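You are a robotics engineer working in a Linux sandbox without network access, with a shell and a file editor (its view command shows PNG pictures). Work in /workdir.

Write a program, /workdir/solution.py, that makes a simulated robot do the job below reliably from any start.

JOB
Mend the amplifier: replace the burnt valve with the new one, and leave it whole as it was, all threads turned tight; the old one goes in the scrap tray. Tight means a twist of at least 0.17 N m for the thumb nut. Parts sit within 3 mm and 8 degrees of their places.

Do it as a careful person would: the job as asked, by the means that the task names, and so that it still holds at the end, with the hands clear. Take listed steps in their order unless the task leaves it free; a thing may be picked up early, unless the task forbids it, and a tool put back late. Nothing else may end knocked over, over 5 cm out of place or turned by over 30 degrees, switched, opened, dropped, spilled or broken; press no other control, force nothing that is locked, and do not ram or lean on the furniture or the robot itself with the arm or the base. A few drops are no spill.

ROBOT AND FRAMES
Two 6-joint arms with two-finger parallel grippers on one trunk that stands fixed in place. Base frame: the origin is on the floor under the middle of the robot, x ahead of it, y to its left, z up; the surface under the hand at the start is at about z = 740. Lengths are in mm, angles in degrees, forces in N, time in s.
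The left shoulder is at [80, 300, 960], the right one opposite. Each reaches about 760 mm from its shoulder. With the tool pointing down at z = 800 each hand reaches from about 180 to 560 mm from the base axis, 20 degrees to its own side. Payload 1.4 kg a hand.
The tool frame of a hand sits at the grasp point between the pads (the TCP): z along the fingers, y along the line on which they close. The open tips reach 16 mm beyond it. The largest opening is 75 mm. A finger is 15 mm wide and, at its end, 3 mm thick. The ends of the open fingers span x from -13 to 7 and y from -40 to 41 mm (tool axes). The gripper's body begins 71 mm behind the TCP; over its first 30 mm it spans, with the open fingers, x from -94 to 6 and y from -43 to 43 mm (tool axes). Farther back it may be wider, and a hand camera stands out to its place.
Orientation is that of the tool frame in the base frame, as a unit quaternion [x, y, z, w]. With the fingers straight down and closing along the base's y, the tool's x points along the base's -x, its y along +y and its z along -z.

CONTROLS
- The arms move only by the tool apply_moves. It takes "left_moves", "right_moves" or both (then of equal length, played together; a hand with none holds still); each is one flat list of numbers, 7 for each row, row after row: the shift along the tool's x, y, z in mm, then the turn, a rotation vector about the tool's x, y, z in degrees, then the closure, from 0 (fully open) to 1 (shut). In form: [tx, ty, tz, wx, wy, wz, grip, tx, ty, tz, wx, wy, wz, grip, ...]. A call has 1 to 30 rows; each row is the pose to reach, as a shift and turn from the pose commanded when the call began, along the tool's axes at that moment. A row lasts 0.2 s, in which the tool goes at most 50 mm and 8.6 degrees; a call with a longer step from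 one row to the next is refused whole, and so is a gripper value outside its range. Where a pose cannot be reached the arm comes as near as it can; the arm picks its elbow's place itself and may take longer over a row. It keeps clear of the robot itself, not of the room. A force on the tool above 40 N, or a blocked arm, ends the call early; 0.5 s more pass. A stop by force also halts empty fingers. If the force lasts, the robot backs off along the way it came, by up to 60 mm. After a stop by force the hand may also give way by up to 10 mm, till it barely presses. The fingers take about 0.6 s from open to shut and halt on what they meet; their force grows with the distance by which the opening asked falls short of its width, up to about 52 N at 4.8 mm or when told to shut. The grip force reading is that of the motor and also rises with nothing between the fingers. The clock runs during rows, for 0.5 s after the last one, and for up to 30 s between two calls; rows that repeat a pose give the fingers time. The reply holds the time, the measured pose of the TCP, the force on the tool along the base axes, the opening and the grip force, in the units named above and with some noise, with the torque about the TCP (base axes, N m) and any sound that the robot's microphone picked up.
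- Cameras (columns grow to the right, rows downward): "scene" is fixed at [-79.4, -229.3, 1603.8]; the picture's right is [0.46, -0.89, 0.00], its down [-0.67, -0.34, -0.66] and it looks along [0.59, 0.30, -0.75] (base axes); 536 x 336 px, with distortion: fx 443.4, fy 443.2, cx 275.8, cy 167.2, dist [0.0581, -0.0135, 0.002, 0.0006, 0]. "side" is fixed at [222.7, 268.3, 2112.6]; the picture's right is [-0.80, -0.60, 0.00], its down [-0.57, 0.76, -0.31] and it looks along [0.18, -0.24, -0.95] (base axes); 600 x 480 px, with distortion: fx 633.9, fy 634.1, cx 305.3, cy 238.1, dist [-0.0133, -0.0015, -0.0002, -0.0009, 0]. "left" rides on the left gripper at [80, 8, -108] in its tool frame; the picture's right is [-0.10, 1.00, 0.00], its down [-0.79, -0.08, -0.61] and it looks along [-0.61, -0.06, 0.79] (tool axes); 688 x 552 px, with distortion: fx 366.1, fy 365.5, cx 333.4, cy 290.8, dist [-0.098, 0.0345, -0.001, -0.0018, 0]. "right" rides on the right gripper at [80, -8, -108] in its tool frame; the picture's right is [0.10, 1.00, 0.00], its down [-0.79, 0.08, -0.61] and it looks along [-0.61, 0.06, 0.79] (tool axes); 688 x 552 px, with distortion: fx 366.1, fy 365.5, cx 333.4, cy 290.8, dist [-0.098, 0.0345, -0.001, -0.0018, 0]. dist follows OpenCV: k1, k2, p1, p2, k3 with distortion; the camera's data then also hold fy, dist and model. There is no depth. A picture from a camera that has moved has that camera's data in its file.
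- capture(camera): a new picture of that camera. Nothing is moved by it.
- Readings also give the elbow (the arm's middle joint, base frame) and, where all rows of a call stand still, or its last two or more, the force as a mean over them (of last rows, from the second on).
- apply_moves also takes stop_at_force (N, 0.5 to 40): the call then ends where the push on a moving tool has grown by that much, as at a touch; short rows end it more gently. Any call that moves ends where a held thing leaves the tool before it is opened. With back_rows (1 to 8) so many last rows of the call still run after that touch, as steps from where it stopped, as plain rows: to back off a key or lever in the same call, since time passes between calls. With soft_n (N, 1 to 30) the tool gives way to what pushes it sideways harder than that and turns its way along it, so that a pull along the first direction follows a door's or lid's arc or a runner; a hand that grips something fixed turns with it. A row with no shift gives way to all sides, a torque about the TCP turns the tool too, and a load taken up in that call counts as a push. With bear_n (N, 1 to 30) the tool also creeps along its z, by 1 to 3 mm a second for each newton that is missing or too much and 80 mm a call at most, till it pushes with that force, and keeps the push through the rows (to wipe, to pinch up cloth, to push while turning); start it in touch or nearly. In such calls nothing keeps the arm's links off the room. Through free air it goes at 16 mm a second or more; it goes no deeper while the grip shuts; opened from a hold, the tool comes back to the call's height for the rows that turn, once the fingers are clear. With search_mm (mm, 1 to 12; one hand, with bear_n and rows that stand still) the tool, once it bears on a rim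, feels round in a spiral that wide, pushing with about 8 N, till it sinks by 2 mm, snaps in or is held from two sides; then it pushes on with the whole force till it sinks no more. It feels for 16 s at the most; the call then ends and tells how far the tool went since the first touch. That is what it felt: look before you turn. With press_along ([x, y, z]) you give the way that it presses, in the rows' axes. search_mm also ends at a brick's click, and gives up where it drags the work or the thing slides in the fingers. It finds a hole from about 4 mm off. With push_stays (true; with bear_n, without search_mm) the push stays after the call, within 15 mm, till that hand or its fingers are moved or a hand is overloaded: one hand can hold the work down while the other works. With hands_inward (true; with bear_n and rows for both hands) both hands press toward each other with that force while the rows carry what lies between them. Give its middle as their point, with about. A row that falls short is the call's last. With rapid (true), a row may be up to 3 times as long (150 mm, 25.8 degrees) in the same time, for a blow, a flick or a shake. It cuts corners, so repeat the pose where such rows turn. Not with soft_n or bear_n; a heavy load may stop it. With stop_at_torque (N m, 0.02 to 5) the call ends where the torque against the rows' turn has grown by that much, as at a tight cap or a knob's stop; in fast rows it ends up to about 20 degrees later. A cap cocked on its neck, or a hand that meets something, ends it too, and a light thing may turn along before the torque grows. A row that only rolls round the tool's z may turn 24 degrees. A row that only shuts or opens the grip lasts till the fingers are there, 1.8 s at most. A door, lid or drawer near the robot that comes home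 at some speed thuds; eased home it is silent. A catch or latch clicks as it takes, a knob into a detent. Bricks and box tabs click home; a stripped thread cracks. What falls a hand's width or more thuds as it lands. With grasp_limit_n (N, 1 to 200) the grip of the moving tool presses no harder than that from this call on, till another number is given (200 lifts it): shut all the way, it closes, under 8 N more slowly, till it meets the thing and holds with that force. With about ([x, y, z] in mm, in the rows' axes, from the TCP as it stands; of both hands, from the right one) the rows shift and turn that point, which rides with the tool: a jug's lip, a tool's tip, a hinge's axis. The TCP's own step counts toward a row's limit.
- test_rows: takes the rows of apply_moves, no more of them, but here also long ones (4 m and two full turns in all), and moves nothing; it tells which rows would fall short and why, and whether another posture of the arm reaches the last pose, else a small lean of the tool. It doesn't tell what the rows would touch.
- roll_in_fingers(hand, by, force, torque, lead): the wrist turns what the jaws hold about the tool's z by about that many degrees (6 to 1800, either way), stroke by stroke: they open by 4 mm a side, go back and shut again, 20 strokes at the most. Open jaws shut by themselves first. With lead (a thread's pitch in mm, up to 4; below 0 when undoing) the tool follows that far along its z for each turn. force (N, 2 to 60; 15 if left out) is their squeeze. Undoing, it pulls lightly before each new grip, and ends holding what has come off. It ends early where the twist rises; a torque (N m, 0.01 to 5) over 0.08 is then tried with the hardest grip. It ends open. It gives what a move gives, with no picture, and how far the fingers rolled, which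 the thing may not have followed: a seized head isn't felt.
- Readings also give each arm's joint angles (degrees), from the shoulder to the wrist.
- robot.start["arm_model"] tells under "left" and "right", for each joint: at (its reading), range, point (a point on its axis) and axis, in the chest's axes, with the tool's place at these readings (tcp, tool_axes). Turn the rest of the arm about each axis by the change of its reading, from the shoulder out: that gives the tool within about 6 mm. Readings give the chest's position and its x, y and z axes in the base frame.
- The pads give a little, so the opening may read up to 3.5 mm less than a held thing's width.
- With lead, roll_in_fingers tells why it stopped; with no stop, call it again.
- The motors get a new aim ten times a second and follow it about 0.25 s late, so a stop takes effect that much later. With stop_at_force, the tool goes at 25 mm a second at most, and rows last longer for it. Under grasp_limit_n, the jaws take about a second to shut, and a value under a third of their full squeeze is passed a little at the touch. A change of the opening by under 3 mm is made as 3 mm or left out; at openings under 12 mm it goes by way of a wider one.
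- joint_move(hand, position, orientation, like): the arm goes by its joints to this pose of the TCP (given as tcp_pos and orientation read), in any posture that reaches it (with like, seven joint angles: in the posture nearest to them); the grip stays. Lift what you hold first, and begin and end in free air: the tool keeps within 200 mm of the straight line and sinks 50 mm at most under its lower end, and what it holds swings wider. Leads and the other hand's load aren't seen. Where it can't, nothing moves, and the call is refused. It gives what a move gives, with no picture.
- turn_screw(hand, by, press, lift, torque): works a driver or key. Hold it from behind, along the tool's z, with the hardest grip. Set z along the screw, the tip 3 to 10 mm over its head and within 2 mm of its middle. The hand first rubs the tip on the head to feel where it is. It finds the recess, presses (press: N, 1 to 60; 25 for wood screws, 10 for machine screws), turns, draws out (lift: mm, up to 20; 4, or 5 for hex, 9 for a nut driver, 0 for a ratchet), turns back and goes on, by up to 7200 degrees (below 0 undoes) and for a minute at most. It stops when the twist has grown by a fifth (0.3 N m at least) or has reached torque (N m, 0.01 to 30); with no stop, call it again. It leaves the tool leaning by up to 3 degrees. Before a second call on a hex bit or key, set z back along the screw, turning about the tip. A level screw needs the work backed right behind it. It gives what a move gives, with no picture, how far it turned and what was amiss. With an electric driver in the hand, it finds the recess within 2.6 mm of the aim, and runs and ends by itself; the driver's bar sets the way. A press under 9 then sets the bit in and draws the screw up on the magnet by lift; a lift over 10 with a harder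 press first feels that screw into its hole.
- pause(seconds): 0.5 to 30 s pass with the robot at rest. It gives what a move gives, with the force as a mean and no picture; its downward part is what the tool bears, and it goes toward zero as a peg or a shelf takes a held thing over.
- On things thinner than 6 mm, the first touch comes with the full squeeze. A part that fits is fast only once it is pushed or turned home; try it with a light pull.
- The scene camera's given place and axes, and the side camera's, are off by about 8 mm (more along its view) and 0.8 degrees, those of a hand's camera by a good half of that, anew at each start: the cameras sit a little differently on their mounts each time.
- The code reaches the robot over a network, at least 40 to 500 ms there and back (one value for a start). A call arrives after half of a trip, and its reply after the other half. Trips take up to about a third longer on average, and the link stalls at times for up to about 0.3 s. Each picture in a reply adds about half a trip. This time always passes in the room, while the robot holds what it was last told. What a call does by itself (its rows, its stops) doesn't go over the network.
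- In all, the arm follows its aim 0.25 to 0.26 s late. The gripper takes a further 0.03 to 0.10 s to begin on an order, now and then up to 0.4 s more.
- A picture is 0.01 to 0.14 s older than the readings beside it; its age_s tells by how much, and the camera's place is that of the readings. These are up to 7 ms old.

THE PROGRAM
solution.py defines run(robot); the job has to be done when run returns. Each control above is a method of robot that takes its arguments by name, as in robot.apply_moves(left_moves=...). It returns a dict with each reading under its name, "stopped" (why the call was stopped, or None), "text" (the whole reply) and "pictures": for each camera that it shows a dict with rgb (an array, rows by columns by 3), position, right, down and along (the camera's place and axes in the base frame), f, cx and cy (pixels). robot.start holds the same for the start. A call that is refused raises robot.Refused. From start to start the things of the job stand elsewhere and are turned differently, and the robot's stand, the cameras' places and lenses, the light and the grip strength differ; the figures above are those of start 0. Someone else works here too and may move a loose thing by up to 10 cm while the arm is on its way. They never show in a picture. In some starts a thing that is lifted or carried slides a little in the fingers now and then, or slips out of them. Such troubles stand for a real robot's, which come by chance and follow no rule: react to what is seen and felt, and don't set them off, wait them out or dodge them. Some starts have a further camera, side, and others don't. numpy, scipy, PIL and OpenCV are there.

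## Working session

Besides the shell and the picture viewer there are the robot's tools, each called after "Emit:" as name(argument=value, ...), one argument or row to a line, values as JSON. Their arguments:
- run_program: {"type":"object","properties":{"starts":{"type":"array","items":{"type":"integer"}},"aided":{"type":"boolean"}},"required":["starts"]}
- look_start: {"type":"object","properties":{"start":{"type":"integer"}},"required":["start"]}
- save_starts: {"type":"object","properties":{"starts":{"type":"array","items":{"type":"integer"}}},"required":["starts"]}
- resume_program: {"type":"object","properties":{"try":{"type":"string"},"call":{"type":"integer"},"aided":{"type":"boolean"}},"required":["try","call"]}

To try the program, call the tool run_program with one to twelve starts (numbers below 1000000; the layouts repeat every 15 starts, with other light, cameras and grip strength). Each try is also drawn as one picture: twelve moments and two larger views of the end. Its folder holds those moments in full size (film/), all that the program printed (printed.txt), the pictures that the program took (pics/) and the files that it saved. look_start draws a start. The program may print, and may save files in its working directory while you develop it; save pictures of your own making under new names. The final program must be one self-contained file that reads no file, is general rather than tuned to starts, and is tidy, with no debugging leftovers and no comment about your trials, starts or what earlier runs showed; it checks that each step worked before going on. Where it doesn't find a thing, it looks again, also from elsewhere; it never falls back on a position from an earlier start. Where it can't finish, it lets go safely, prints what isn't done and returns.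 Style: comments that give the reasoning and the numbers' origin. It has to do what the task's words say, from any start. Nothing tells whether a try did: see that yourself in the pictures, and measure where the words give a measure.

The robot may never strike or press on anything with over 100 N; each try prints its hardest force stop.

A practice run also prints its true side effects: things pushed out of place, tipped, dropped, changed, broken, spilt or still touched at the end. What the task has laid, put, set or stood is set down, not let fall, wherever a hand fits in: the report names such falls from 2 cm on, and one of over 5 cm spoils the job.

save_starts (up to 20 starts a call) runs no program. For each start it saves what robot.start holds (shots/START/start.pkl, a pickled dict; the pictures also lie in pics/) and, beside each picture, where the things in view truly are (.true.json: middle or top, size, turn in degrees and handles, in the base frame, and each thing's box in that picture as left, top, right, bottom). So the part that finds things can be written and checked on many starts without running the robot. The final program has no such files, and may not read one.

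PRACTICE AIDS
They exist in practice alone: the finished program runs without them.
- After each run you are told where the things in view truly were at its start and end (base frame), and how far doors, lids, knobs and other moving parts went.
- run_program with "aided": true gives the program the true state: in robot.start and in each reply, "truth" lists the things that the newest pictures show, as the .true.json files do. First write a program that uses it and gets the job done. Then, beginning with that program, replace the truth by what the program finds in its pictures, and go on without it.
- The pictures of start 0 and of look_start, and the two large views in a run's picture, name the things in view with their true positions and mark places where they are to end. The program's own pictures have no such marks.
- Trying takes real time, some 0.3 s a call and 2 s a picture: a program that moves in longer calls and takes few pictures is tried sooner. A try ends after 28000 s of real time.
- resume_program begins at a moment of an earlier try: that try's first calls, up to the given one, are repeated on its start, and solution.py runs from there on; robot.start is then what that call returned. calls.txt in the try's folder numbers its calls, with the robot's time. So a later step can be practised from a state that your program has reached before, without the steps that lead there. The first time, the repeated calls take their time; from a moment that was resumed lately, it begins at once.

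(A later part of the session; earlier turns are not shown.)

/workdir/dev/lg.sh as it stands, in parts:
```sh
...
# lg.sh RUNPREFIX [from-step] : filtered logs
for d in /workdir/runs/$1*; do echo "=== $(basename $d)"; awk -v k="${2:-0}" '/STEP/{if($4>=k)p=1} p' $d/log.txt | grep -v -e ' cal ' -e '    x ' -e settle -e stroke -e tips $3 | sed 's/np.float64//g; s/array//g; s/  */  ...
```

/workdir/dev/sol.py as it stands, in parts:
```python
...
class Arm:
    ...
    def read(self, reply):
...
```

Emit:
run_program(
  starts=[19,22,26,13,14,27],
  aided=true,
)

```text
start 19: the program ran to its end; ended at 1400 s after 565 calls; force stops 0; side effects: none; picture: runs/038_start19/film.png
truly, at the start (base frame, mm): valve cage middle [471.0, 230.0, 860.0], turned -90.0 degrees; preamp valve middle [471.0, 290.0, 821.0], turned -90.0 degrees; new valve middle [394.0, 358.0, 755.0], turned 175.0 degrees; rectifier valve middle [471.0, 170.0, 826.0], turned -90.0 degrees; thumb nut middle [471.0, 331.0, 897.0], turned -90.0 degrees; thumb nut middle [471.0, 129.0, 897.0], turned -90.0 degrees; burnt valve middle [471.0, 230.0, 831.0], turned -90.0 degrees; amp scrap top [545.0, 430.0, 744.0], turned -93.0 degrees; black bobbin middle [477.0, -264.0, 746.0], turned -90.0 degrees; cream bobbin middle [477.0, -146.0, 746.0], turned -90.0 degrees; brass base plate middle [490.0, -8.0, 760.0], turned -90.0 degrees; red bar magnet middle [559.0, -8.0, 752.0], turned -90.0 degrees; blue bar magnet middle [601.0, -8.0, 752.0], turned -90.0 degrees; bass pickup cover middle [670.0, -12.0, 750.0], turned -90.0 degrees; scrap tray middle [545.0, 430.0, 753.0], turned -93.0 degrees; amplifier volume knob middle [426.0, 220.0, 775.0], turned to -135.0 degrees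 (shut -135.0, open 135.0)
truly, at the end (base frame, mm): valve cage middle [470.0, 230.0, 860.0], turned -90.0 degrees; preamp valve middle [471.0, 290.0, 821.0], turned -90.0 degrees; new valve middle [471.0, 230.0, 831.0], turned -90.0 degrees; rectifier valve middle [471.0, 170.0, 826.0], turned -90.0 degrees; thumb nut middle [471.0, 331.0, 897.0], turned -178.0 degrees; thumb nut middle [471.0, 129.0, 897.0], turned -135.0 degrees; burnt valve middle [543.0, 406.0, 759.0], turned 88.0 degrees; amp scrap top [545.0, 430.0, 744.0], turned -93.0 degrees; black bobbin middle [477.0, -264.0, 746.0], turned -90.0 degrees; amplifier volume knob middle [426.0, 220.0, 775.0], turned to -135.0 degrees (shut -135.0, open 135.0); amplifier tone knob middle [426.0, 172.0, 775.0], turned to -135.0 degrees (shut -135.0, open 135.0); cream bobbin middle [477.0, -146.0, 746.0], turned -90.0 degrees; amplifier chassis middle [503.0, 230.0, 822.0], turned -90.0 degrees; scrap tray middle [545.0, 430.0, 753.0], turned -93.0 degrees; brass base plate middle [490.0, -8.0, 760.0], turned -90.0 degrees; red bar magnet middle [559.0, -8.0, 752.0], turned -90.0 degrees
truly, parts that move: amplifier volume knob turns from -135 (shut) to 135 (open) degrees: -135 at the start, -135 to -135 on the way, -135 at the end; amplifier tone knob turns from -135 (shut) to 135 (open) degrees: -135 at the start, -135 to -135 on the way, -135 at the end
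standing the new valve: the arm stopped: stopped in row 6 (left hand): the held thing left the tool; the commanded pose is now the measured one
a nut is tight at 0.49 N m
a nut is tight at 0.30 N m
The amplifier is mended.

start 22: the program ran to its end; ended at 1427 s after 615 calls; force stops 0; side effects: none; picture: runs/038_start22/film.png
truly, at the start (base frame, mm): valve cage middle [425.0, -170.0, 860.0], turned -135.0 degrees; preamp valve middle [467.0, -128.0, 821.0], turned -135.0 degrees; new valve middle [408.0, -69.0, 755.0], turned -117.0 degrees; rectifier valve middle [383.0, -213.0, 826.0], turned -135.0 degrees; thumb nut middle [496.0, -99.0, 897.0], turned -135.0 degrees; thumb nut middle [354.0, -242.0, 897.0], turned -135.0 degrees; burnt valve middle [425.0, -170.0, 831.0], turned -135.0 degrees; amp scrap top [608.0, 20.0, 744.0], turned 18.0 degrees; amplifier chassis middle [448.0, -193.0, 822.0], turned -135.0 degrees; amplifier tone knob middle [352.0, -180.0, 775.0], turned to -135.0 degrees (shut -135.0, open 135.0); red bar magnet middle [319.0, -401.0, 752.0], turned -135.0 degrees; brass base plate middle [270.0, -352.0, 760.0], turned -135.0 degrees; amplifier volume knob middle [386.0, -146.0, 775.0], turned to -135.0 degrees (shut -135.0, open 135.0); blue bar magnet middle [349.0, -431.0, 752.0], turned -135.0 degrees; bass pickup cover middle [395.0, -482.0, 750.0], turned -135.0 degrees; cream bobbin middle [163.0, -441.0, 746.0], turned -135.0 degrees
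truly, at the end (base frame, mm): valve cage middle [424.0, -171.0, 860.0], turned -135.0 degrees; preamp valve middle [467.0, -128.0, 821.0], turned -135.0 degrees; new valve middle [425.0, -170.0, 831.0], turned -133.0 degrees; rectifier valve middle [383.0, -213.0, 826.0], turned -135.0 degrees; thumb nut middle [496.0, -99.0, 897.0], turned -122.0 degrees; thumb nut middle [354.0, -242.0, 897.0], turned -113.0 degrees; burnt valve middle [625.0, 35.0, 759.0], turned -161.0 degrees; amp scrap top [608.0, 20.0, 744.0], turned 18.0 degrees; brass base plate middle [270.0, -352.0, 760.0], turned -135.0 degrees; amplifier tone knob middle [352.0, -180.0, 775.0], turned to -135.0 degrees (shut -135.0, open 135.0); red bar magnet middle [319.0, -401.0, 752.0], turned -135.0 degrees; blue bar magnet middle [349.0, -431.0, 752.0], turned -135.0 degrees; amplifier volume knob middle [386.0, -146.0, 775.0], turned to -135.0 degrees (shut -135.0, open 135.0); amplifier chassis middle [448.0, -193.0, 822.0], turned -135.0 degrees; cream bobbin middle [163.0, -441.0, 746.0], turned -135.0 degrees; bass pickup cover middle [395.0, -482.0, 750.0], turned -135.0 degrees
truly, parts that move: amplifier tone knob turns from -135 (shut) to 135 (open) degrees: -135 at the start, -135 to -135 on the way, -135 at the end; amplifier volume knob turns from -135 (shut) to 135 (open) degrees: -135 at the start, -135 to -135 on the way, -135 at the end
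putting back the cage: the arm stopped: stopped in row 6 (right hand): the held thing left the tool; the commanded pose is now the measured one
screwing on a nut: the nut is not where it should be
a nut is tight at 0.44 N m
a nut is tight at 0.43 N m
The amplifier is mended.

start 26: the program ran to its end; ended at 1406 s after 617 calls; force stops 0; side effects: none; picture: runs/038_start26/film.png
truly, at the start (base frame, mm): valve cage middle [425.0, -170.0, 860.0], turned -135.0 degrees; preamp valve middle [467.0, -128.0, 821.0], turned -135.0 degrees; new valve middle [537.0, 53.0, 755.0], turned 32.0 degrees; rectifier valve middle [383.0, -213.0, 826.0], turned -135.0 degrees; thumb nut middle [496.0, -99.0, 897.0], turned -135.0 degrees; thumb nut middle [354.0, -242.0, 897.0], turned -135.0 degrees; burnt valve middle [425.0, -170.0, 831.0], turned -135.0 degrees; amp scrap top [684.0, -104.0, 744.0], turned -156.0 degrees; amplifier chassis middle [448.0, -193.0, 822.0], turned -135.0 degrees; amplifier tone knob middle [352.0, -180.0, 775.0], turned to -135.0 degrees (shut -135.0, open 135.0); red bar magnet middle [319.0, -401.0, 752.0], turned -135.0 degrees; amplifier volume knob middle [386.0, -146.0, 775.0], turned to -135.0 degrees (shut -135.0, open 135.0); brass base plate middle [270.0, -352.0, 760.0], turned -135.0 degrees; blue bar magnet middle [349.0, -431.0, 752.0], turned -135.0 degrees; bass pickup cover middle [395.0, -482.0, 750.0], turned -135.0 degrees; cream bobbin middle [163.0, -441.0, 746.0], turned -135.0 degrees
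truly, at the end (base frame, mm): valve cage middle [424.0, -170.0, 860.0], turned -135.0 degrees; preamp valve middle [467.0, -128.0, 821.0], turned -135.0 degrees; new valve middle [425.0, -170.0, 831.0], turned -132.0 degrees; rectifier valve middle [383.0, -213.0, 826.0], turned -135.0 degrees; thumb nut middle [496.0, -99.0, 897.0], turned 150.0 degrees; thumb nut middle [354.0, -242.0, 897.0], turned -103.0 degrees; burnt valve middle [710.0, -106.0, 759.0], turned 19.0 degrees; amp scrap top [683.0, -104.0, 744.0], turned -156.0 degrees; brass base plate middle [270.0, -352.0, 760.0], turned -135.0 degrees; amplifier tone knob middle [352.0, -180.0, 775.0], turned to -135.0 degrees (shut -135.0, open 135.0); red bar magnet middle [319.0, -401.0, 752.0], turned -135.0 degrees; blue bar magnet middle [349.0, -431.0, 752.0], turned -135.0 degrees; amplifier chassis middle [448.0, -193.0, 822.0], turned -135.0 degrees; amplifier volume knob middle [386.0, -146.0, 775.0], turned to -135.0 degrees (shut -135.0, open 135.0); bass pickup cover middle [395.0, -482.0, 750.0], turned -135.0 degrees; cream bobbin middle [163.0, -441.0, 746.0], turned -135.0 degrees
truly, parts that move: amplifier tone knob turns from -135 (shut) to 135 (open) degrees: -135 at the start, -135 to -135 on the way, -135 at the end; amplifier volume knob turns from -135 (shut) to 135 (open) degrees: -135 at the start, -135 to -135 on the way, -135 at the end
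putting back the cage: the cage doesn't come down
a nut is tight at 0.32 N m
a nut is tight at 0.36 N m
The amplifier is mended.

start 13: the program ran to its end; ended at 1627 s after 700 calls; force stops 0; side effects: none; picture: runs/038_start13/film.png
truly, at the start (base frame, mm): valve cage middle [425.0, -170.0, 860.0], turned -135.0 degrees; preamp valve middle [467.0, -128.0, 821.0], turned -135.0 degrees; new valve middle [516.0, 58.0, 755.0], turned -18.0 degrees; rectifier valve middle [383.0, -213.0, 826.0], turned -135.0 degrees; thumb nut middle [496.0, -99.0, 897.0], turned -135.0 degrees; thumb nut middle [354.0, -242.0, 897.0], turned -135.0 degrees; burnt valve middle [425.0, -170.0, 831.0], turned -135.0 degrees; amp scrap top [365.0, -39.0, 744.0], turned 108.0 degrees; amplifier chassis middle [448.0, -193.0, 822.0], turned -135.0 degrees; amplifier tone knob middle [352.0, -180.0, 775.0], turned to -135.0 degrees (shut -135.0, open 135.0); red bar magnet middle [319.0, -401.0, 752.0], turned -135.0 degrees; amplifier volume knob middle [386.0, -146.0, 775.0], turned to -135.0 degrees (shut -135.0, open 135.0); brass base plate middle [270.0, -352.0, 760.0], turned -135.0 degrees; blue bar magnet middle [349.0, -431.0, 752.0], turned -135.0 degrees; bass pickup cover middle [395.0, -482.0, 750.0], turned -135.0 degrees; scrap tray middle [365.0, -39.0, 753.0], turned 108.0 degrees
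truly, at the end (base frame, mm): valve cage middle [424.0, -170.0, 860.0], turned -135.0 degrees; preamp valve middle [467.0, -128.0, 821.0], turned -135.0 degrees; new valve middle [425.0, -170.0, 831.0], turned -137.0 degrees; rectifier valve middle [383.0, -213.0, 826.0], turned -135.0 degrees; thumb nut middle [496.0, -99.0, 897.0], turned -174.0 degrees; thumb nut middle [354.0, -242.0, 897.0], turned -107.0 degrees; burnt valve middle [370.0, -40.0, 759.0], turned 108.0 degrees; amp scrap top [365.0, -39.0, 744.0], turned 108.0 degrees; brass base plate middle [270.0, -352.0, 760.0], turned -135.0 degrees; amplifier tone knob middle [352.0, -180.0, 775.0], turned to -135.0 degrees (shut -135.0, open 135.0); red bar magnet middle [319.0, -401.0, 752.0], turned -135.0 degrees; blue bar magnet middle [349.0, -431.0, 752.0], turned -135.0 degrees; amplifier volume knob middle [386.0, -146.0, 775.0], turned to -135.0 degrees (shut -135.0, open 135.0); amplifier chassis middle [448.0, -193.0, 822.0], turned -135.0 degrees; cream bobbin middle [163.0, -441.0, 746.0], turned -135.0 degrees; bass pickup cover middle [395.0, -482.0, 750.0], turned -135.0 degrees
truly, parts that move: amplifier tone knob turns from -135 (shut) to 135 (open) degrees: -135 at the start, -135 to -135 on the way, -135 at the end; amplifier volume knob turns from -135 (shut) to 135 (open) degrees: -135 at the start, -135 to -135 on the way, -135 at the end
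a nut is tight at 0.40 N m
a nut is tight at 0.33 N m
The amplifier is mended.

start 14: the program ran to its end; ended at 1652 s after 675 calls; force stops 0; side effects: none; picture: runs/038_start14/film.png
truly, at the start (base frame, mm): valve cage middle [425.0, -170.0, 860.0], turned -135.0 degrees; preamp valve middle [467.0, -128.0, 821.0], turned -135.0 degrees; new valve middle [403.0, -17.0, 755.0], turned 137.0 degrees; rectifier valve middle [383.0, -213.0, 826.0], turned -135.0 degrees; thumb nut middle [496.0, -99.0, 897.0], turned -135.0 degrees; thumb nut middle [354.0, -242.0, 897.0], turned -135.0 degrees; burnt valve middle [425.0, -170.0, 831.0], turned -135.0 degrees; amp scrap top [632.0, -56.0, 744.0], turned -161.0 degrees; amplifier chassis middle [448.0, -193.0, 822.0], turned -135.0 degrees; amplifier tone knob middle [352.0, -180.0, 775.0], turned to -135.0 degrees (shut -135.0, open 135.0); red bar magnet middle [319.0, -401.0, 752.0], turned -135.0 degrees; amplifier volume knob middle [386.0, -146.0, 775.0], turned to -135.0 degrees (shut -135.0, open 135.0); brass base plate middle [270.0, -352.0, 760.0], turned -135.0 degrees; blue bar magnet middle [349.0, -431.0, 752.0], turned -135.0 degrees; bass pickup cover middle [395.0, -482.0, 750.0], turned -135.0 degrees; cream bobbin middle [163.0, -441.0, 746.0], turned -135.0 degrees
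truly, at the end (base frame, mm): valve cage middle [424.0, -170.0, 860.0], turned -135.0 degrees; preamp valve middle [467.0, -128.0, 821.0], turned -135.0 degrees; new valve middle [425.0, -170.0, 831.0], turned -131.0 degrees; rectifier valve middle [383.0, -213.0, 826.0], turned -135.0 degrees; thumb nut middle [496.0, -99.0, 897.0], turned 139.0 degrees; thumb nut middle [354.0, -242.0, 897.0], turned -57.0 degrees; burnt valve middle [636.0, -47.0, 759.0], turned 164.0 degrees; amp scrap top [632.0, -56.0, 744.0], turned -161.0 degrees; brass base plate middle [270.0, -352.0, 760.0], turned -135.0 degrees; amplifier tone knob middle [352.0, -180.0, 775.0], turned to -135.0 degrees (shut -135.0, open 135.0); red bar magnet middle [319.0, -401.0, 752.0], turned -135.0 degrees; blue bar magnet middle [349.0, -431.0, 752.0], turned -135.0 degrees; amplifier volume knob middle [386.0, -146.0, 775.0], turned to -135.0 degrees (shut -135.0, open 135.0); amplifier chassis middle [448.0, -193.0, 822.0], turned -135.0 degrees; cream bobbin middle [163.0, -441.0, 746.0], turned -135.0 degrees; bass pickup cover middle [395.0, -482.0, 750.0], turned -135.0 degrees
truly, parts that move: amplifier tone knob turns from -135 (shut) to 135 (open) degrees: -135 at the start, -135 to -135 on the way, -135 at the end; amplifier volume knob turns from -135 (shut) to 135 (open) degrees: -135 at the start, -135 to -135 on the way, -135 at the end
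putting back the cage: the arm stopped: stopped in row 7 (right hand): the held thing left the tool; the commanded pose is now the measured one
screwing on a nut: the nut is not where it should be
a nut is tight at 0.45 N m
a nut is tight at 0.29 N m
The amplifier is mended.

start 27: the program ran to its end; ended at 1963 s after 896 calls; force stops 0; side effects: none; picture: runs/038_start27/film.png
truly, at the start (base frame, mm): valve cage middle [421.0, 180.0, 860.0], turned -90.0 degrees; preamp valve middle [421.0, 240.0, 821.0], turned -90.0 degrees; new valve middle [346.0, 298.0, 755.0], turned 174.0 degrees; rectifier valve middle [421.0, 120.0, 826.0], turned -90.0 degrees; thumb nut middle [421.0, 281.0, 897.0], turned -90.0 degrees; thumb nut middle [421.0, 79.0, 897.0], turned -90.0 degrees; burnt valve middle [421.0, 180.0, 831.0], turned -90.0 degrees; amp scrap top [557.0, 405.0, 744.0], turned -85.0 degrees; black bobbin middle [427.0, -314.0, 746.0], turned -90.0 degrees; cream bobbin middle [427.0, -196.0, 746.0], turned -90.0 degrees; amplifier volume knob middle [376.0, 170.0, 775.0], turned to -135.0 degrees (shut -135.0, open 135.0); amplifier chassis middle [453.0, 180.0, 822.0], turned -90.0 degrees; amplifier tone knob middle [376.0, 122.0, 775.0], turned to -135.0 degrees (shut -135.0, open 135.0); brass base plate middle [440.0, -58.0, 760.0], turned -90.0 degrees; red bar magnet middle [509.0, -58.0, 752.0], turned -90.0 degrees; scrap tray middle [557.0, 405.0, 753.0], turned -85.0 degrees
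truly, at the end (base frame, mm): valve cage middle [420.0, 180.0, 860.0], turned -90.0 degrees; preamp valve middle [421.0, 240.0, 821.0], turned -90.0 degrees; new valve middle [421.0, 180.0, 831.0], turned -88.0 degrees; rectifier valve middle [421.0, 120.0, 826.0], turned -90.0 degrees; thumb nut middle [421.0, 281.0, 897.0], turned -30.0 degrees; thumb nut middle [421.0, 79.0, 897.0], turned 137.0 degrees; burnt valve middle [576.0, 401.0, 759.0], turned -99.0 degrees; amp scrap top [557.0, 405.0, 744.0], turned -85.0 degrees; black bobbin middle [427.0, -314.0, 746.0], turned -90.0 degrees; cream bobbin middle [427.0, -196.0, 746.0], turned -90.0 degrees; amplifier chassis middle [453.0, 180.0, 822.0], turned -90.0 degrees; brass base plate middle [440.0, -58.0, 760.0], turned -90.0 degrees; red bar magnet middle [509.0, -58.0, 752.0], turned -90.0 degrees; blue bar magnet middle [551.0, -58.0, 752.0], turned -90.0 degrees; scrap tray middle [557.0, 405.0, 753.0], turned -85.0 degrees; bass pickup cover middle [620.0, -62.0, 750.0], turned -90.0 degrees
truly, parts that move: amplifier volume knob turns from -135 (shut) to 135 (open) degrees: -135 at the start, -135 to -135 on the way, -135 at the end; amplifier tone knob turns from -135 (shut) to 135 (open) degrees: -135 at the start, -135 to -135 on the way, -135 at the end
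standing the new valve: the new valve doesn't go in
standing the new valve: the new valve is not where it should be
standing the new valve: no clear way for the arm
standing the new valve: no clear way for the arm
putting back the cage: the arm stopped: stopped in row 5 (left hand): the held thing left the tool; the commanded pose is now the measured one
a nut is tight at 0.41 N m
a nut is tight at 0.39 N m
The amplifier is mended.
```

```bash
cd /workdir; for d in runs/038_*; do echo "== $d"; grep -e TROUBLE -e CRASH -e EVENT -e retrieved -e STEP $d/log.txt | sed 's/np.float64//g; s/array//g; s/  */ /g' | grep -v "STEP [0-2] " | cut -c1-170; done
```

```text
== runs/038_start13
[32 75s] STEP 3 standing the new valve call 32 real 75.28
[121 226s] EVENT slide new valve [-0.3 0.8 -2.9] z 803.0 tilt 2 0
[139 253s] STEP 4 taking off a nut call 139 real 160.85
[216 491s] STEP 5 taking off a nut call 216 real 298.77
[309 747s] STEP 6 taking off the cage call 309 real 420.94
[331 790s] STEP 7 scrapping the burnt valve call 331 real 439.23
[360 846s] STEP 8 fitting the new valve call 360 real 466.16
[473 1057s] EVENT slide new valve [-0.1 2.3 -2. ] z 831.0 tilt 1 0
[474 1058s] EVENT slide new valve [ 1.3 -2. 2.9] z 831.0 tilt 0 0
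[476 1061s] STEP 9 gathering a nut call 476 real 560.59
[476 1061s] STEP 10 gathering a nut call 476 real 560.6
[476 1061s] STEP 11 putting back the cage call 476 real 560.62
[501 1110s] STEP 12 screwing on a nut call 501 real 580.52
[589 1352s] STEP 13 screwing on a nut call 589 real 703.21
[699 1624s] STEP 14 clearing the hand call 699 real 849.13
== runs/038_start14
[33 82s] STEP 3 standing the new valve call 33 real 71.62
[69 148s] STEP 4 taking off a nut call 69 real 100.02
[141 385s] STEP 5 taking off a nut call 141 real 231.86
[249 672s] STEP 6 taking off the cage call 249 real 371.36
[272 717s] STEP 7 scrapping the burnt valve call 272 real 388.72
[287 750s] EVENT slide burnt valve [ 2.9 0.3 -0.9] z 810.0 tilt 60 57
[298 766s] STEP 8 fitting the new valve call 298 real 412.92
[334 851s] EVENT slide new valve [ 1.1 2.7 -0.7] z 1130.0 tilt 1 38
[362 901s] EVENT slide new valve [-5.6 1.5 -2.8] z 831.0 tilt 0 0
[363 903s] EVENT slide new valve [ 7. -1.9 2.7] z 831.0 tilt 0 0
[365 906s] STEP 9 gathering a nut call 365 real 470.52
[365 906s] STEP 10 gathering a nut call 365 real 470.54
[365 906s] STEP 11 putting back the cage call 365 real 470.55
[375 924s] TROUBLE the arm stopped: stopped in row 7 (right hand): the held thing left the tool; the commanded pose is now the measured one ['replace_cage', 'lower_cage',
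[387 959s] retrieved cage [ 61.59 -169.62 823.8 ] off [ 2. 0.8 -0.2] z 804 tilt 0/0.3 yaw -121/-121
[411 1008s] STEP 12 screwing on a nut call 411 real 523.68
[414 1014s] EVENT nut at [440.8 42.4 747. ] tilt 0
[416 1017s] EVENT nut at [438.9 57.4 747. ] tilt 0
[417 1017s] TROUBLE the nut is not where it should be ['replace_nut', 'start_nut', 'pick', 'confirm']
[425 1036s] retrieved nut [-161.92 -166.32 750.09] off [ 0.3 -0.9 0.1] z 747 tilt 0/0.5 yaw -29/0
[514 1288s] STEP 13 screwing on a nut call 514 real 667.29
[674 1649s] STEP 14 clearing the hand call 674 real 865.2
== runs/038_start19
[29 76s] STEP 3 standing the new valve call 29 real 78.74
[69 150s] TROUBLE the arm stopped: stopped in row 6 (left hand): the held thing left the tool; the commanded pose is now the measured one ['stand_valve', 'pick_lying_valv
[77 166s] retrieved new valve [ 111.85 -213.78 755.6 ] off [-0.2 -0.2 -0.6] z 755 tilt 92/90.2 yaw 0/-94
[101 214s] STEP 4 taking off a nut call 101 real 145.62
[167 436s] EVENT slide held nut [0.7 0. 3.7] z 897.0 tilt 1 9
[175 449s] EVENT nut at [414.1 38.1 747. ] tilt 0
[176 449s] STEP 5 taking off a nut call 176 real 273.99
[242 666s] STEP 6 taking off the cage call 242 real 384.86
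[265 710s] STEP 7 scrapping the burnt valve call 265 real 401.77
[294 761s] STEP 8 fitting the new valve call 294 real 423.88
[329 823s] EVENT slide new valve [3.6 1.1 2.4] z 831.0 tilt 0 0
[331 826s] STEP 9 gathering a nut call 331 real 456.91
[331 826s] STEP 10 gathering a nut call 331 real 456.92
[331 826s] STEP 11 putting back the cage call 331 real 456.94
[359 876s] STEP 12 screwing on a nut call 359 real 476.07
[471 1150s] STEP 13 screwing on a nut call 471 real 611.43
[564 1397s] STEP 14 clearing the hand call 564 real 743.25
== runs/038_start22
[31 77s] STEP 3 standing the new valve call 31 real 75.43
[100 193s] STEP 4 taking off a nut call 100 real 130.89
[184 426s] STEP 5 taking off a nut call 184 real 262.82
[262 653s] STEP 6 taking off the cage call 262 real 377.4
[283 693s] STEP 7 scrapping the burnt valve call 283 real 393.36
[311 743s] STEP 8 fitting the new valve call 311 real 417.71
[346 804s] EVENT slide new valve [3.3 3.3 3.3] z 831.0 tilt 0 0
[348 807s] STEP 9 gathering a nut call 348 real 448.55
[348 807s] STEP 10 gathering a nut call 348 real 448.57
[348 807s] STEP 11 putting back the cage call 348 real 448.58
[358 822s] TROUBLE the arm stopped: stopped in row 6 (right hand): the held thing left the tool; the commanded pose is now the measured one ['replace_cage', 'lower_cage',
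[366 842s] retrieved cage [ -72.44 -211.06 823.68] off [ 0.9 -0.3 -0.6] z 804 tilt 0/0.1 yaw -135/-135
[390 885s] STEP 12 screwing on a nut call 390 real 485.66
[393 891s] EVENT nut at [321.5 -88.9 747. ] tilt 0
[395 894s] EVENT nut at [305.4 -97.8 747. ] tilt 0
[396 894s] TROUBLE the nut is not where it should be ['replace_nut', 'start_nut', 'pick', 'confirm']
[404 908s] retrieved nut [ 28.02 -134.64 749.52] off [ 0.6 -1.1 0.5] z 747 tilt 0/0.3 yaw -30/-1
[496 1147s] STEP 13 screwing on a nut call 496 real 617.7
[614 1424s] STEP 14 clearing the hand call 614 real 768.96
== runs/038_start26
[32 72s] STEP 3 standing the new valve call 32 real 77.45
[69 134s] EVENT slide new valve [ 1.5 -2.8 -0.6] z 819.0 tilt 60 1
[70 136s] EVENT slide new valve [-3.1 0. -0.3] z 811.0 tilt 1 1
[80 148s] STEP 4 taking off a nut call 80 real 114.56
[161 375s] STEP 5 taking off a nut call 161 real 236.47
[224 575s] EVENT slide held nut [ 3.6 0.2 -0. ] z 877.0 tilt 7 5
[225 577s] EVENT slide held nut [-2.4 -3.9 -0.1] z 774.0 tilt 5 1
[230 584s] EVENT slide held nut [-1.1 -0. -2.8] z 747.0 tilt 0 0
[237 592s] STEP 6 taking off the cage call 237 real 349.66
[249 617s] EVENT slide valve cage [3.9 0.7 6. ] z 975.0 tilt 0 1
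[257 630s] EVENT slide valve cage [-2.8 -0.4 -1.4] z 804.0 tilt 0 0
[261 634s] STEP 7 scrapping the burnt valve call 261 real 366.01
[281 673s] EVENT slide burnt valve [ 4.3 3.7 -0.7] z 807.0 tilt 39 64
[291 685s] STEP 8 fitting the new valve call 291 real 390.88
[323 749s] EVENT slide new valve [-2.2 2.6 -0.9] z 957.0 tilt 0 28
[339 773s] EVENT slide new valve [ 1.7 -0.4 2.7] z 846.0 tilt 0 0
[350 790s] EVENT slide new valve [-5.3 1. -2.7] z 831.0 tilt 1 0
[351 791s] EVENT slide new valve [ 8.3 -1.2 5.5] z 831.0 tilt 0 0
[353 794s] STEP 9 gathering a nut call 353 real 439.5
[353 794s] STEP 10 gathering a nut call 353 real 439.52
[353 794s] STEP 11 putting back the cage call 353 real 439.53
[372 830s] EVENT slide valve cage [-4.4 -1.3 0.6] z 871.0 tilt 0 4
[375 836s] TROUBLE the cage doesn't come down ['replace_cage', 'lower_cage', 'lower']
[376 838s] EVENT slide valve cage [5.1 0.6 3.6] z 883.0 tilt 4 4
[414 906s] STEP 12 screwing on a nut call 414 real 484.29
[519 1150s] STEP 13 screwing on a nut call 519 real 613.53
[616 1403s] STEP 14 clearing the hand call 616 real 737.43
== runs/038_start27
[35 82s] STEP 3 standing the new valve call 35 real 69.63
[247 435s] TROUBLE the new valve doesn't go in ['stand_valve', 'insert']
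[292 510s] TROUBLE the new valve is not where it should be ['stand_valve', 'confirm']
[299 529s] retrieved new valve [-170.33 -12.59 775.62] off [-0.4 0.7 -0.6] z 775 tilt 93/90.9 yaw 45/140
[311 548s] TROUBLE no clear way for the arm ['stand_valve', 'pick_lying_valve', 'lay_out_valve', 'set_down', 'travel', 'travel', 'route']
[312 556s] TROUBLE no clear way for the arm ['stand_valve', 'put_down', 'set_down', 'travel', 'travel', 'route']
[354 637s] STEP 4 taking off a nut call 354 real 364.04
[431 863s] STEP 5 taking off a nut call 431 real 480.17
[507 1094s] EVENT nut at [316.6 421.1 747. ] tilt 0
[508 1094s] STEP 6 taking off the cage call 508 real 597.61
[529 1134s] STEP 7 scrapping the burnt valve call 529 real 613.73
[556 1187s] STEP 8 fitting the new valve call 556 real 639.1
[659 1376s] EVENT slide new valve [-2.2 -2.1 -1.5] z 831.0 tilt 1 0
[660 1377s] EVENT slide new valve [2.5 2.4 2.9] z 831.0 tilt 0 0
[662 1380s] STEP 9 gathering a nut call 662 real 731.44
[662 1380s] STEP 10 gathering a nut call 662 real 731.46
[662 1380s] STEP 11 putting back the cage call 662 real 731.47
[673 1399s] TROUBLE the arm stopped: stopped in row 5 (left hand): the held thing left the tool; the commanded pose is now the measured one ['replace_cage', 'lower_cage',
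[681 1417s] retrieved cage [ 46.97 -157.29 823.1 ] off [ 0.5 0.3 -0.3] z 804 tilt 0/0.2 yaw -89/-88
[708 1465s] STEP 12 screwing on a nut call 708 real 769.95
[798 1708s] STEP 13 screwing on a nut call 798 real 896.25
[895 1960s] STEP 14 clearing the hand call 895 real 1025.08
```

```bash
cd /workdir && awk '/STEP 3 /{p=1} /STEP 4 /{p=0} p' runs/038_start27/log.txt | grep -v -e settle -e weigh | sed 's/np.float64//g; s/array//g; s/  */ /g' | cut -c1-170 | awk 'NR<36 || NR>48'
```

```text
[35 82s] STEP 3 standing the new valve call 35 real 69.63
[38 87s] spot new valve (([-118.18, -74.98]), -14, (0.32))
[38 87s] hold new valve 0.11 (([-7.92, -1.68, 55.57]), ([ 0.89, 0.19, -0.42]))
[40 90s] hold new valve 0.6 (([-13.43, -4.36, 29.23]), ([ 0.95, 0.31, -0.09]))
[43 95s] match new valve (0.25, 65, ([-1.64, 0.05, 0.09, 0.01, -0. , -1.06]), 2.6)
[46 101s] grip new valve 27.6
[48 102s] match new valve (0.34, 52, ([ 0.22, 1.14, 0.29, 0.21, -0.06, 0.12]), 1.7)
[48 102s] truth off [ 0.9 0.4 -1.1] z 786 tilt 92/91.5 yaw -23/62
[51 110s] match new valve (0.45, 69, ([-0.67, -0.54, -0.14, -0.41, 0.46, 0.13]), 1.5)
[51 110s] truth off [ 0.4 -0.9 -0.6] z 785 tilt 92/91.2 yaw 124/-126
[54 116s] lower [ 1.91 0.49 0.12 0.22 -0.58 0.08] [1.2, 0.4, 7.3] off [ 0.1 -1.5 -0.7] z 755 tilt 92/90.8 yaw 125/-122
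[59 123s] spot new valve (([-198.76, -138.89]), 131, (0.27))
[59 123s] hold new valve 0.9 (([-8.1 , 0. , 55.57]), ([ 0.91, 0. , -0.42]))
[62 126s] match new valve (0.34, 90, ([-0.18, -0.12, -0.25, 0.01, -0.01, 0.49]), 0.4)
[66 133s] grip new valve 27.6
[68 135s] match new valve (0.44, 88, ([-0.08, -0.34, 0.67, 0.02, -0.06, -0.25]), 0.9)
[68 135s] truth off [ 0.3 -0.3 0. ] z 783 tilt 92/91.4 yaw 123/-138
[72 145s] match new valve (0.34, 68, ([ 0.87, 0.1 , -0.54, 1.22, 1.96, 0.07]), 1.9)
[72 145s] truth off [ 0.2 1.5 -0.5] z 810 tilt 1/0.5 yaw 128/-35
[72 145s] match stand (0.6, 95, ([-0.93, 0.31, 0.05, -0.09, 0.04, 0.06]), 1.2)
[77 154s] peck [0. 0.] [ 0.13 0.43 13.66] [ 1.8 1.16 10.73] [3.19 0.73 9.85] off [0.1 1.5 1.1] z 803 tilt 1/1.3 yaw 128/-35
[81 160s] peck [-0.67 -0.29] [-1.02 -0.07 14.53] [ 1.19 0.5 10.88] [ 3.19 0.66 10.25] off [-0.6 0.8 0.7] z 803 tilt 2/1.8 yaw 128/-35
[86 168s] peck [-1.79 -0.15] [-2.09 -0.08 14.39] [ 0.1 0.57 10.88] [ 2.12 0.28 10.15] off [-0.7 1. 0.8] z 803 tilt 1/1.5 yaw 128/-35
[91 176s] peck [-2.9 0.25] [-3.34 0.09 14.4 ] [-2.01 0.96 11.05] [-1.14 0.44 10.25] off [-0.8 1.8 0.7] z 803 tilt 1/1.0 yaw 128/-35
[99 189s] peck [-0.77 -1.9 ] [-1.2 -1.98 15.04] [ 0.42 -1.02 11. ] [ 2.09 -1.69 9.87] off [-0.5 1.1 1.1] z 803 tilt 2/1.7 yaw 127/-35
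[103 196s] peck [-2.56 1.23] [-2.56 0.65 15.25] [-0.93 1.88 10.62] [0.57 1.12 9.96] off [-1.3 1.9 1. ] z 803 tilt 3/1.2 yaw 126/-35
[109 207s] peck [-2.34 -1.71] [-2. -1.62 15.27] [-0.35 -0.61 10.88] [ 1.04 -0.8 9.93] off [-1.7 2. 1. ] z 803 tilt 4/1.4 yaw 126/-35
[115 217s] peck [-4.11 1.27] [-3.6 1.57 14.7 ] [ 0.65 2.36 13.54] [ 0.59 0.93 10.22] off [-1.8 2.2 0.8] z 803 tilt 4/1.9 yaw 126/-36
[123 230s] peck [-5.16 1.35] [-5.94 1.57 15.86] [-2.27 1.38 13.58] [-0.69 0.23 12.97] off [-1.4 2.6 1. ] z 806 tilt 4/2.0 yaw 125/-36
[129 239s] peck [-2.07 -2.97] [-1.88 -3.19 16.2 ] [ 1.66 -1.11 10.81] [ 2.8 -1.75 9.42] off [-1.5 1.7 0.5] z 802 tilt 5/1.1 yaw 125/-35
[135 250s] peck [-6.01 1.64] [-6.08 1.25 15.24] [-1.96 1.47 13.5 ] [-0.13 0.66 12.88] off [-2. 2.1 1.1] z 806 tilt 5/2.0 yaw 124/-36
[140 258s] peck [-2.85 -3.26] [-2.64 -3.26 15.05] [ 1.95 -1.74 12.35] [ 2.96 -1.15 9.74] off [-1.9 2.9 0.2] z 802 tilt 6/2.5 yaw 125/-36
[146 268s] peck [-6.75 1.94] [-6.86 2.52 14.59] [-2.73 3.27 13.52] [-1.11 2.87 13.01] off [-1.9 2.1 1. ] z 806 tilt 6/2.2 yaw 125/-35
[151 277s] peck [-4.05 -3.19] [-4.01 -3.31 15.43] [-0.79 -3.74 13.05] [ 1.09 -3.93 12.44] off [-2.1 3. 0.5] z 805 tilt 6/2.1 yaw 124/-36
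[156 285s] peck [-5.22 -1.64] [-5.22 -1.14 14.01] [-1.56 0.35 13.36] [-0.31 -0.47 12.81] off [-3. 3.5 1.2] z 806 tilt 7/1.8 yaw 124/-35
[239 421s] peck [-5.07 0.01] [-4.87 -0.01 15.08] [-3.02 0.94 10.34] [-1.64 0.31 9.28] off [-7.3 5.5 2.7] z 804 tilt 21/0.9 yaw 120/-35
[246 433s] peck [-6.03 3.73] [-5.97 3.44 15.29] [-5.71 3.61 9.77] [-2.57 2.1 7.99] off [-8. 6.4 3. ] z 803 tilt 24/1.6 yaw 120/-36
[247 435s] TROUBLE the new valve doesn't go in ['stand_valve', 'insert']
[251 441s] match new valve (0.07, 15, ([-1.5 , 1.64, 0.81, 0.67, 1.09, 0.03]), 1.6)
[251 441s] truth off [-8. 6.9 1.9] z 814 tilt 26/0.5 yaw 119/-35
[251 441s] match stand (0.54, 85, ([-0.91, 0.17, -0.03, -0.07, 0.04, 0.21]), 1.3)
[256 450s] peck [0. 0.] [-0.27 -0.19 14.18] [0.13 0.12 9.93] [ 1.33 -1.15 6.99] off [-8.4 6.1 3. ] z 802 tilt 26/0.9 yaw 119/-35
[261 458s] peck [-1.41 0.63] [-1.94 0.6 15.4 ] [-1.28 1.04 9.94] [-1.3 -0.01 6.86] off [-8.8 7.1 3.2] z 802 tilt 28/0.8 yaw 119/-35
[267 469s] peck [-0.36 -1.25] [-0.03 -1.02 15.04] [-2.16 -2.43 8.34] [-1.78 -2.69 6.47] off [-8.9 7.3 3.6] z 802 tilt 30/0.4 yaw 118/-35
[273 480s] peck [ 0.64 -0.58] [ 0.6 -0.35 15.72] [-0.35 -0.97 8.39] [ 0.74 -1.87 5.92] off [-9.1 6.6 4.1] z 802 tilt 31/0.5 yaw 118/-35
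[278 489s] peck [2.01 0.75] [ 1.93 0.54 15.41] [3.02 1.24 8.96] [2.98 0.44 5.66] off [-9.1 6.7 3.4] z 801 tilt 32/0.8 yaw 118/-35
[284 499s] peck [0.27 1.27] [ 0.54 0.93 14.2 ] [0.46 0.88 9.2 ] [ 0.13 -0.15 5.12] off [-9.6 7.1 3.9] z 801 tilt 33/0.3 yaw 118/-35
[285 501s] lower [ 2.32 -1.74 4.34 -0.12 -1.37 -0.38] [-2.4, 0.6, 10.6] off [-10.2 7.6 3.7] z 800 tilt 35/1.4 yaw 117/-35
[286 503s] lower [ 4.19 -3.16 3.05 -0.32 -2.22 -0.89] [-1.5, -0.3, 10.1] off [-10.6 7.9 5. ] z 800 tilt 36/2.2 yaw 116/-36
[290 507s] match new valve (0.13, 30, ([-0.47, -1.61, 0.46, 0.01, -0.01, 0. ]), 3.6)
[292 510s] match new valve (0.09, 19, ([-1.16, 4.52, -0.18, 0.01, 0. , 0. ]), 6.5)
[292 510s] TROUBLE the new valve is not where it should be ['stand_valve', 'confirm']
[299 529s] retrieved new valve [-170.33 -12.59 775.62] off [-0.4 0.7 -0.6] z 775 tilt 93/90.9 yaw 45/140
[299 529s] hold new valve -9.0 False
[302 534s] hold new valve 0.62 (([-7.86, 0. , 1.05]), ([0.82, 0. , 0.57]))
[306 541s] match new valve (0.34, 71, ([-0.5 , -0.03, 0.6 , 0. , 0. , -0.08]), 0.8)
[309 546s] grip new valve 30.9
[311 548s] match new valve (0.36, 23, ([-0.17, 0.12, -0.16, 0.03, 0.04, -0.2 ]), 0.4)
[311 548s] truth off [ 0. -0.2 -1.6] z 805 tilt 93/90.8 yaw 45/131
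[311 548s] TROUBLE no clear way for the arm ['stand_valve', 'pick_lying_valve', 'lay_out_valve', 'set_down', 'travel', 'travel', 'route']
[312 556s] TROUBLE no clear way for the arm ['stand_valve', 'put_down', 'set_down', 'travel', 'travel', 'route']
[317 572s] match new valve (0.6, 32, ([ 0.13, 0.28, 0.08, -0.07, -0.04, -0.01]), 0.4)
[317 572s] truth off [ 0.2 -0.2 -1.9] z 781 tilt 94/91.3 yaw 0/112
[322 581s] lower [-2.32 1.86 0.68 0.14 0.19 0.05] [-1.3, 2.4, 10.6] off [ 1.3 -0.9 -0.9] z 755 tilt 93/91.6 yaw 2/106
[327 589s] spot new valve (([ 120.13, -141.72]), 8, (0.37))
[327 589s] hold new valve 0.8 (([-8.05, -0.85, 55.57]), ([ 0.9 , 0.09, -0.42]))
[330 594s] match new valve (0.32, 85, ([ 0.73, 0.69, -0.1 , 0.01, 0. , 1.1 ]), 1.7)
[338 607s] grip new valve 27.0
[340 608s] match new valve (0.4, 81, ([ 0.33, 0.17, -0.1 , 0.71, 0.08, -0.07]), 1.0)
[340 608s] truth off [1.5 1. 0.5] z 783 tilt 93/91.8 yaw 3/105
[345 624s] match new valve (0.34, 72, ([ 1.12, -0.26, -0.25, 1.56, 2.01, 0.07]), 1.5)
[345 624s] truth off [-0.2 0.9 -0.4] z 811 tilt 1/0.5 yaw 116/-43
[345 624s] match stand (0.6, 99, ([-0.71, 0.15, 0.18, -0.07, 0. , 0.12]), 0.7)
[349 631s] peck [0. 0.] [ 0.46 0.19 13.48] [ 0.39 -0.19 7.72] [ 0.04 -0.31 2.3 ] off [0.4 0.7 0.5] z 795 tilt 1/0.5 yaw 115/-43
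[350 633s] lower [ 0.06 -0.84 -0.74 0.43 -0.55 -0.6 ] [-1.5, 1.6, 8.4] off [0.4 1.1 0.6] z 792 tilt 1/0.7 yaw 115/-44
[354 637s] match new valve (0.33, 81, ([ 0.52, 0.2 , -0.48, -0.06, 0.06, 0. ]), 1.2)
```

```bash
cd /workdir && cat > dev/pk.py <<'E'
import re,glob,sys,numpy as np
rows=[]
for d in sorted(sum((glob.glob('/workdir/runs/%s*'%p) for p in sys.argv[1:]),[])):
    try: L=open(d+'/log.txt').read().split('\n')
    except: continue
    step='';cur=[];out=[]
    for l in L:
        if 'STEP' in l: step=l.split('STEP')[1].split()[1]
        if ' peck ' in l:
            v=[np.array(x.split(),float) for x in re.findall(r'\[([^\]s]*)\]',l.split('peck')[1])]
            if not v[0].any() and cur: out.append(cur);cur=[]
            cur.append((step,v))
    if cur: out.append(cur)
    print(d.split('/')[-1],' '.join('%s:%d(%.1f,%.1f)'%(c[0][0][:5],len(c),np.mean([np.linalg.norm((v[2]-v[1])[:2]) for _,v in c]),np.mean([np.linalg.norm((v[3]-v[2])[:2]) for _,v in c])) for c in out))
E
python3 dev/pk.py 030 031 032 036 038
```

```text
Traceback (most recent call last):
  File "/workdir/dev/pk.py", line 10, in <module>
    v=[np.array(x.split(),float) for x in re.findall(r'\[([^\]s]*)\]',l.split('peck')[1])]
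       ~~~~~~~~^^^^^^^^^^^^^^^^^
ValueError: could not convert string to float: '536.0,'
```

```bash
cd /workdir && awk '/STEP 11 /{p=1} /STEP 12 /{p=0} p' runs/038_start26/log.txt | grep -v -e settle -e weigh | sed 's/np.float64//g; s/array//g; s/  */ /g' | cut -c1-170; awk '/STEP 3 /{p=1} /STEP 4 /{p=0} p' runs/038_start13/log.txt | grep  -e peck -e match | sed 's/np.float64//g; s/array//g; s/  */ /g' | cut -c1-170;  awk '/STEP 13 /{p=1} /STEP 14 /{p=0} p' runs/038_start14/log.txt | grep  -e peck -e match | sed 's/np.float64//g; s/array//g; s/  */ /g' | cut -c1-170
```

```text
[353 794s] STEP 11 putting back the cage call 353 real 439.53
[353 794s] hold cage 0.79 (([ 4.73, -0. , 922.2 ]), ([-0.5 , 0. , -0.87]))
[356 798s] match chassis (0.35, 147, ([ 0.62, -0.62, 1. , 0.09, -0.07, -0.01]), 1.5)
[359 802s] match cage (0.48, 181, ([-0.16, -1.12, -0.73, 0.24, -0.25, -0.14]), 2.7)
[362 807s] grip cage 9.6
[365 817s] match cage (0.64, 181, ([-0.11, 0.02, -0.37, 0.35, 0.15, 0.14]), 0.9)
[365 817s] truth off [-0.7 0.4 -1.4] z 981 tilt 1/0.5 yaw -135/-135
[367 822s] match cage (0.62, 177, ([-0.13, -0.01, -0.36, 0.33, 0.17, 0.12]), 1.0)
[367 822s] truth off [-0.9 -0.6 -0.2] z 887 tilt 1/0.1 yaw -135/-135
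[372 830s] EVENT slide valve cage [-4.4 -1.3 0.6] z 871.0 tilt 0 4
[373 832s] peck [0. 0.] [ 0.35 -0.27 20.91] [ 1. -0.11 15.36] [-1.7 -1.05 7.97] off [3.4 1.9 2. ] z 871 tilt 4/0.5 yaw -136/-135
[374 834s] lower [-11.2 -7.26 6.18 -0.38 0.58 -0.44] [-1.7, -3.4, 14.6] off [3.9 2.3 2.9] z 870 tilt 4/0.6 yaw -136/-135
[375 836s] lower [-16.46 -8.95 4.43 -0.46 0.83 -0.44] [-1.2, -1.8, 17.7] off [4.4 2.8 3.7] z 869 tilt 4/0.8 yaw -136/-135
[375 836s] TROUBLE the cage doesn't come down ['replace_cage', 'lower_cage', 'lower']
[376 838s] EVENT slide valve cage [5.1 0.6 3.6] z 883.0 tilt 4 4
[376 838s] cage places [52.64 34. 16. ]
[376 838s] cage place [-123.16 -210.69 -57.29] 0.01
[381 851s] match cage (0.56, 163, ([-0.28, -0.25, -0.59, 3.41, -3.22, -0.1 ]), 6.0)
[381 851s] truth off [ 1.7 3.5 -2.1] z 831 tilt 4/0.1 yaw -135/-134
[384 857s] lower [-9.87 -9.46 0.14 -0.49 0.51 -0.16] [1.0, 2.1, 10.5] off [ 0.4 0.3 -0.1] z 804 tilt 0/0.7 yaw -135/-135
[388 861s] match cage (0.37, 139, ([ 0.32, 1.13, 1.96, 0.24, -0.26, 0.16]), 3.8)
[388 861s] parked off [-0.1 -0.9 -2. ] z 804 tilt 0/0.3 yaw -135/-135
[388 861s] hold cage 0.79 (([ 4.73, -0. , 922.2 ]), ([-0.5 , 0. , -0.87]))
[391 865s] match chassis (0.34, 142, ([-0.2 , 0.06, 0.03, 0.02, -0.04, -0.03]), 0.2)
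[394 869s] match cage (0.51, 196, ([-0.15, -1.05, -1. , 0.18, -0.22, -0.03]), 2.8)
[398 876s] grip cage 9.3
[401 886s] match cage (0.62, 180, ([ 0.36, 0.54, 0.36, 0.41, 0.12, -0.06]), 2.1)
[401 886s] truth off [ 0.6 0.2 -0.7] z 982 tilt 1/0.1 yaw -135/-135
[403 891s] match cage (0.6, 173, ([ 0.37, 0.5 , 0.38, 0.41, 0.15, -0.04]), 2.1)
[403 891s] truth off [-0.6 0.2 0.5] z 888 tilt 1/0.1 yaw -135/-135
[409 900s] peck [0. 0.] [-0.28 0.05 20.72] [-0.2 0.01 14.06] [-1.38 -0.07 -0.12] off [ 0.5 -0.4 0.1] z 861 tilt 1/1.0 yaw -135/-135
[410 902s] lower [-20.1 1.18 -1.89 0.08 1.19 0.02] [-0.4, 0.2, 8.4] off [ 0.9 -0.4 2. ] z 861 tilt 1/1.1 yaw -135/-135
[414 906s] match cage (0.59, 210, ([-0.66, 0.1 , -0.45, -0.11, 0.03, 0.06]), 1.2)
[414 906s] cage on off [-1.4 0.6 -1. ] z 860 tilt 0/0.2 yaw -135/-135
[39 88s] match new valve (0.29, 66, ([-0.11, 1.17, 0.43, -0.01, 0. , 0.3 ]), 1.7)
[45 97s] match new valve (0.43, 63, ([-1.06, -1.28, 0.96, -0. , 0.04, 0.67]), 1.1)
[48 102s] match new valve (0.45, 66, ([ 0.05, -1.47, 0.92, 0.1 , 0.06, 0.54]), 1.0)
[64 128s] match new valve (0.29, 78, ([-1.27, -0.74, 0. , -0. , -0. , 0.31]), 2.3)
[69 136s] match new valve (0.4, 82, ([-0.08, 0.03, 0.88, -0.28, -0.04, 0.08]), 0.5)
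[73 146s] match new valve (0.39, 79, ([-1.5 , 1.61, 0.01, 1.27, 2. , 0.05]), 2.1)
[73 146s] match stand (0.62, 92, ([ 0.18, -0.17, 1.12, 0. , 0. , -0.21]), 3.1)
[80 158s] peck [0. 0.] [-0.22 -0.06 18.15] [ 1.75 1.79 13.23] [ 2.27 -1.01 10.01] off [-1.6 2.9 -0.1] z 803 tilt 1/0.6 yaw 164/-38
[88 171s] peck [-0.79 -0.74] [-0.58 -0.84 12.64] [ 1.04 0.34 10.73] [ 1.12 0.6 10.03] off [-1.4 1.6 -0.2] z 803 tilt 1/0.5 yaw 165/-38
[93 179s] peck [-1.87 -0.67] [-1.41 -0.87 13.97] [ 0.87 2.01 12.39] [0.44 1.66 9.99] off [-1.4 1.9 -0.1] z 803 tilt 1/1.0 yaw 164/-38
[101 193s] peck [-2.58 -1.45] [-1.61 -0. 15.78] [ 0.59 2.19 12.04] [ 0.41 1.98 10.33] off [-1.4 1.5 -0.5] z 803 tilt 1/1.0 yaw 165/-38
[108 204s] peck [-2.58 -1.9 ] [-2.44 -1.62 14.98] [-0.68 0.07 11.46] [-0.82 -0.09 10.02] off [-0.2 0.5 -0.1] z 803 tilt 1/0.8 yaw 164/-38
[116 217s] peck [-1.05 -3.07] [-2.26 -4.23 12.07] [-0.38 -2.4 11.02] [ 0.71 -3.79 10.2 ] off [-1.7 2.7 -0.3] z 803 tilt 1/1.1 yaw 164/-38
[121 226s] peck [-3.58 -0.57] [-3.72 -0.88 14.37] [-2.95 -0.18 11.22] [-1.94 -2.05 9.84] off [-2. 2.7 0. ] z 803 tilt 0/1.3 yaw 164/-38
[126 234s] peck [-3.15 0.12] [-3.58 0.45 13.81] [-1.63 2.28 11.34] [-0.89 0.84 10.06] off [-2. 2.1 -0.2] z 803 tilt 1/1.1 yaw 164/-38
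[134 247s] peck [-0.87 -2.81] [-0.02 -2.17 13.37] [ 1.45 -0.86 9.65] [ 0.54 -1.12 -0.07] off [-0.7 0.3 -1.1] z 792 tilt 1/0.6 yaw 164/-38
[139 253s] match new valve (0.17, 43, ([ 0.1 , 0.19, 0.53, 0.01, -0.01, 0. ]), 1.0)
[518 1294s] match nut (0.25, 33, ([-2.8 , -2.79, -0.49, 0.01, -0.01, 0. ]), 5.0)
[530 1315s] match nut (0.5, 38, ([ 2.1 , 0.96, 0.21, 0.31, -0.64, 0.01]), 3.0)
[530 1315s] match cage (0.41, 139, ([-1. , -0.04, -0.01, 0.04, -0.11, 0.27]), 1.3)
[537 1328s] peck [0. 0.] [-0.06 -0.21 11.97] [-0.26 -0.29 9.71] [-0.49 -0.4 9.3 ] off [ 2.2 1.7 -0.5] z 912 tilt 1/0.7 yaw 160/-66
[542 1338s] peck [0.58 0.54] [ 0.46 0.69 12.18] [0.08 0.54 9.54] [0.02 0.41 9.18] off [ 2.7 0.9 -0.4] z 912 tilt 1/0.5 yaw 160/-66
[547 1346s] peck [ 1.2 -0.17] [ 1.71 -0.06 12.97] [ 0.44 -0.62 9.8 ] [ 0.28 -0.93 9.24] off [ 3.4 1.1 -0.5] z 912 tilt 0/0.1 yaw 161/-66
[553 1357s] peck [1.88 0.77] [ 1.4 0.69 13.21] [0.74 0.38 9.75] [0.59 0.31 9.25] off [ 3.1 0.9 -0.5] z 912 tilt 1/0.5 yaw 161/-66
[558 1366s] peck [-0.61 0.79] [-0.31 1.13 13.81] [-1.74 0.49 9.84] [-1.93 0.4 9.25] off [ 2.6 0.9 -0.5] z 912 tilt 1/0.7 yaw 161/-66
[565 1378s] peck [-0.29 -0.57] [-0.44 -0.64 12.59] [-1.39 -1.09 7.32] [-2.18 -1.52 0.67] off [ 2.8 0.7 -0.9] z 903 tilt 0/0.6 yaw 163/-66
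[574 1394s] match cage (0.48, 112, ([-0.1 , 0.66, 0.45, -0.03, 0. , -0.01]), 1.4)
[574 1394s] match nut (0.52, 69, ([ 0.76, -0.16, -0.29, 0. , 0. , 0. ]), 1.2)
```

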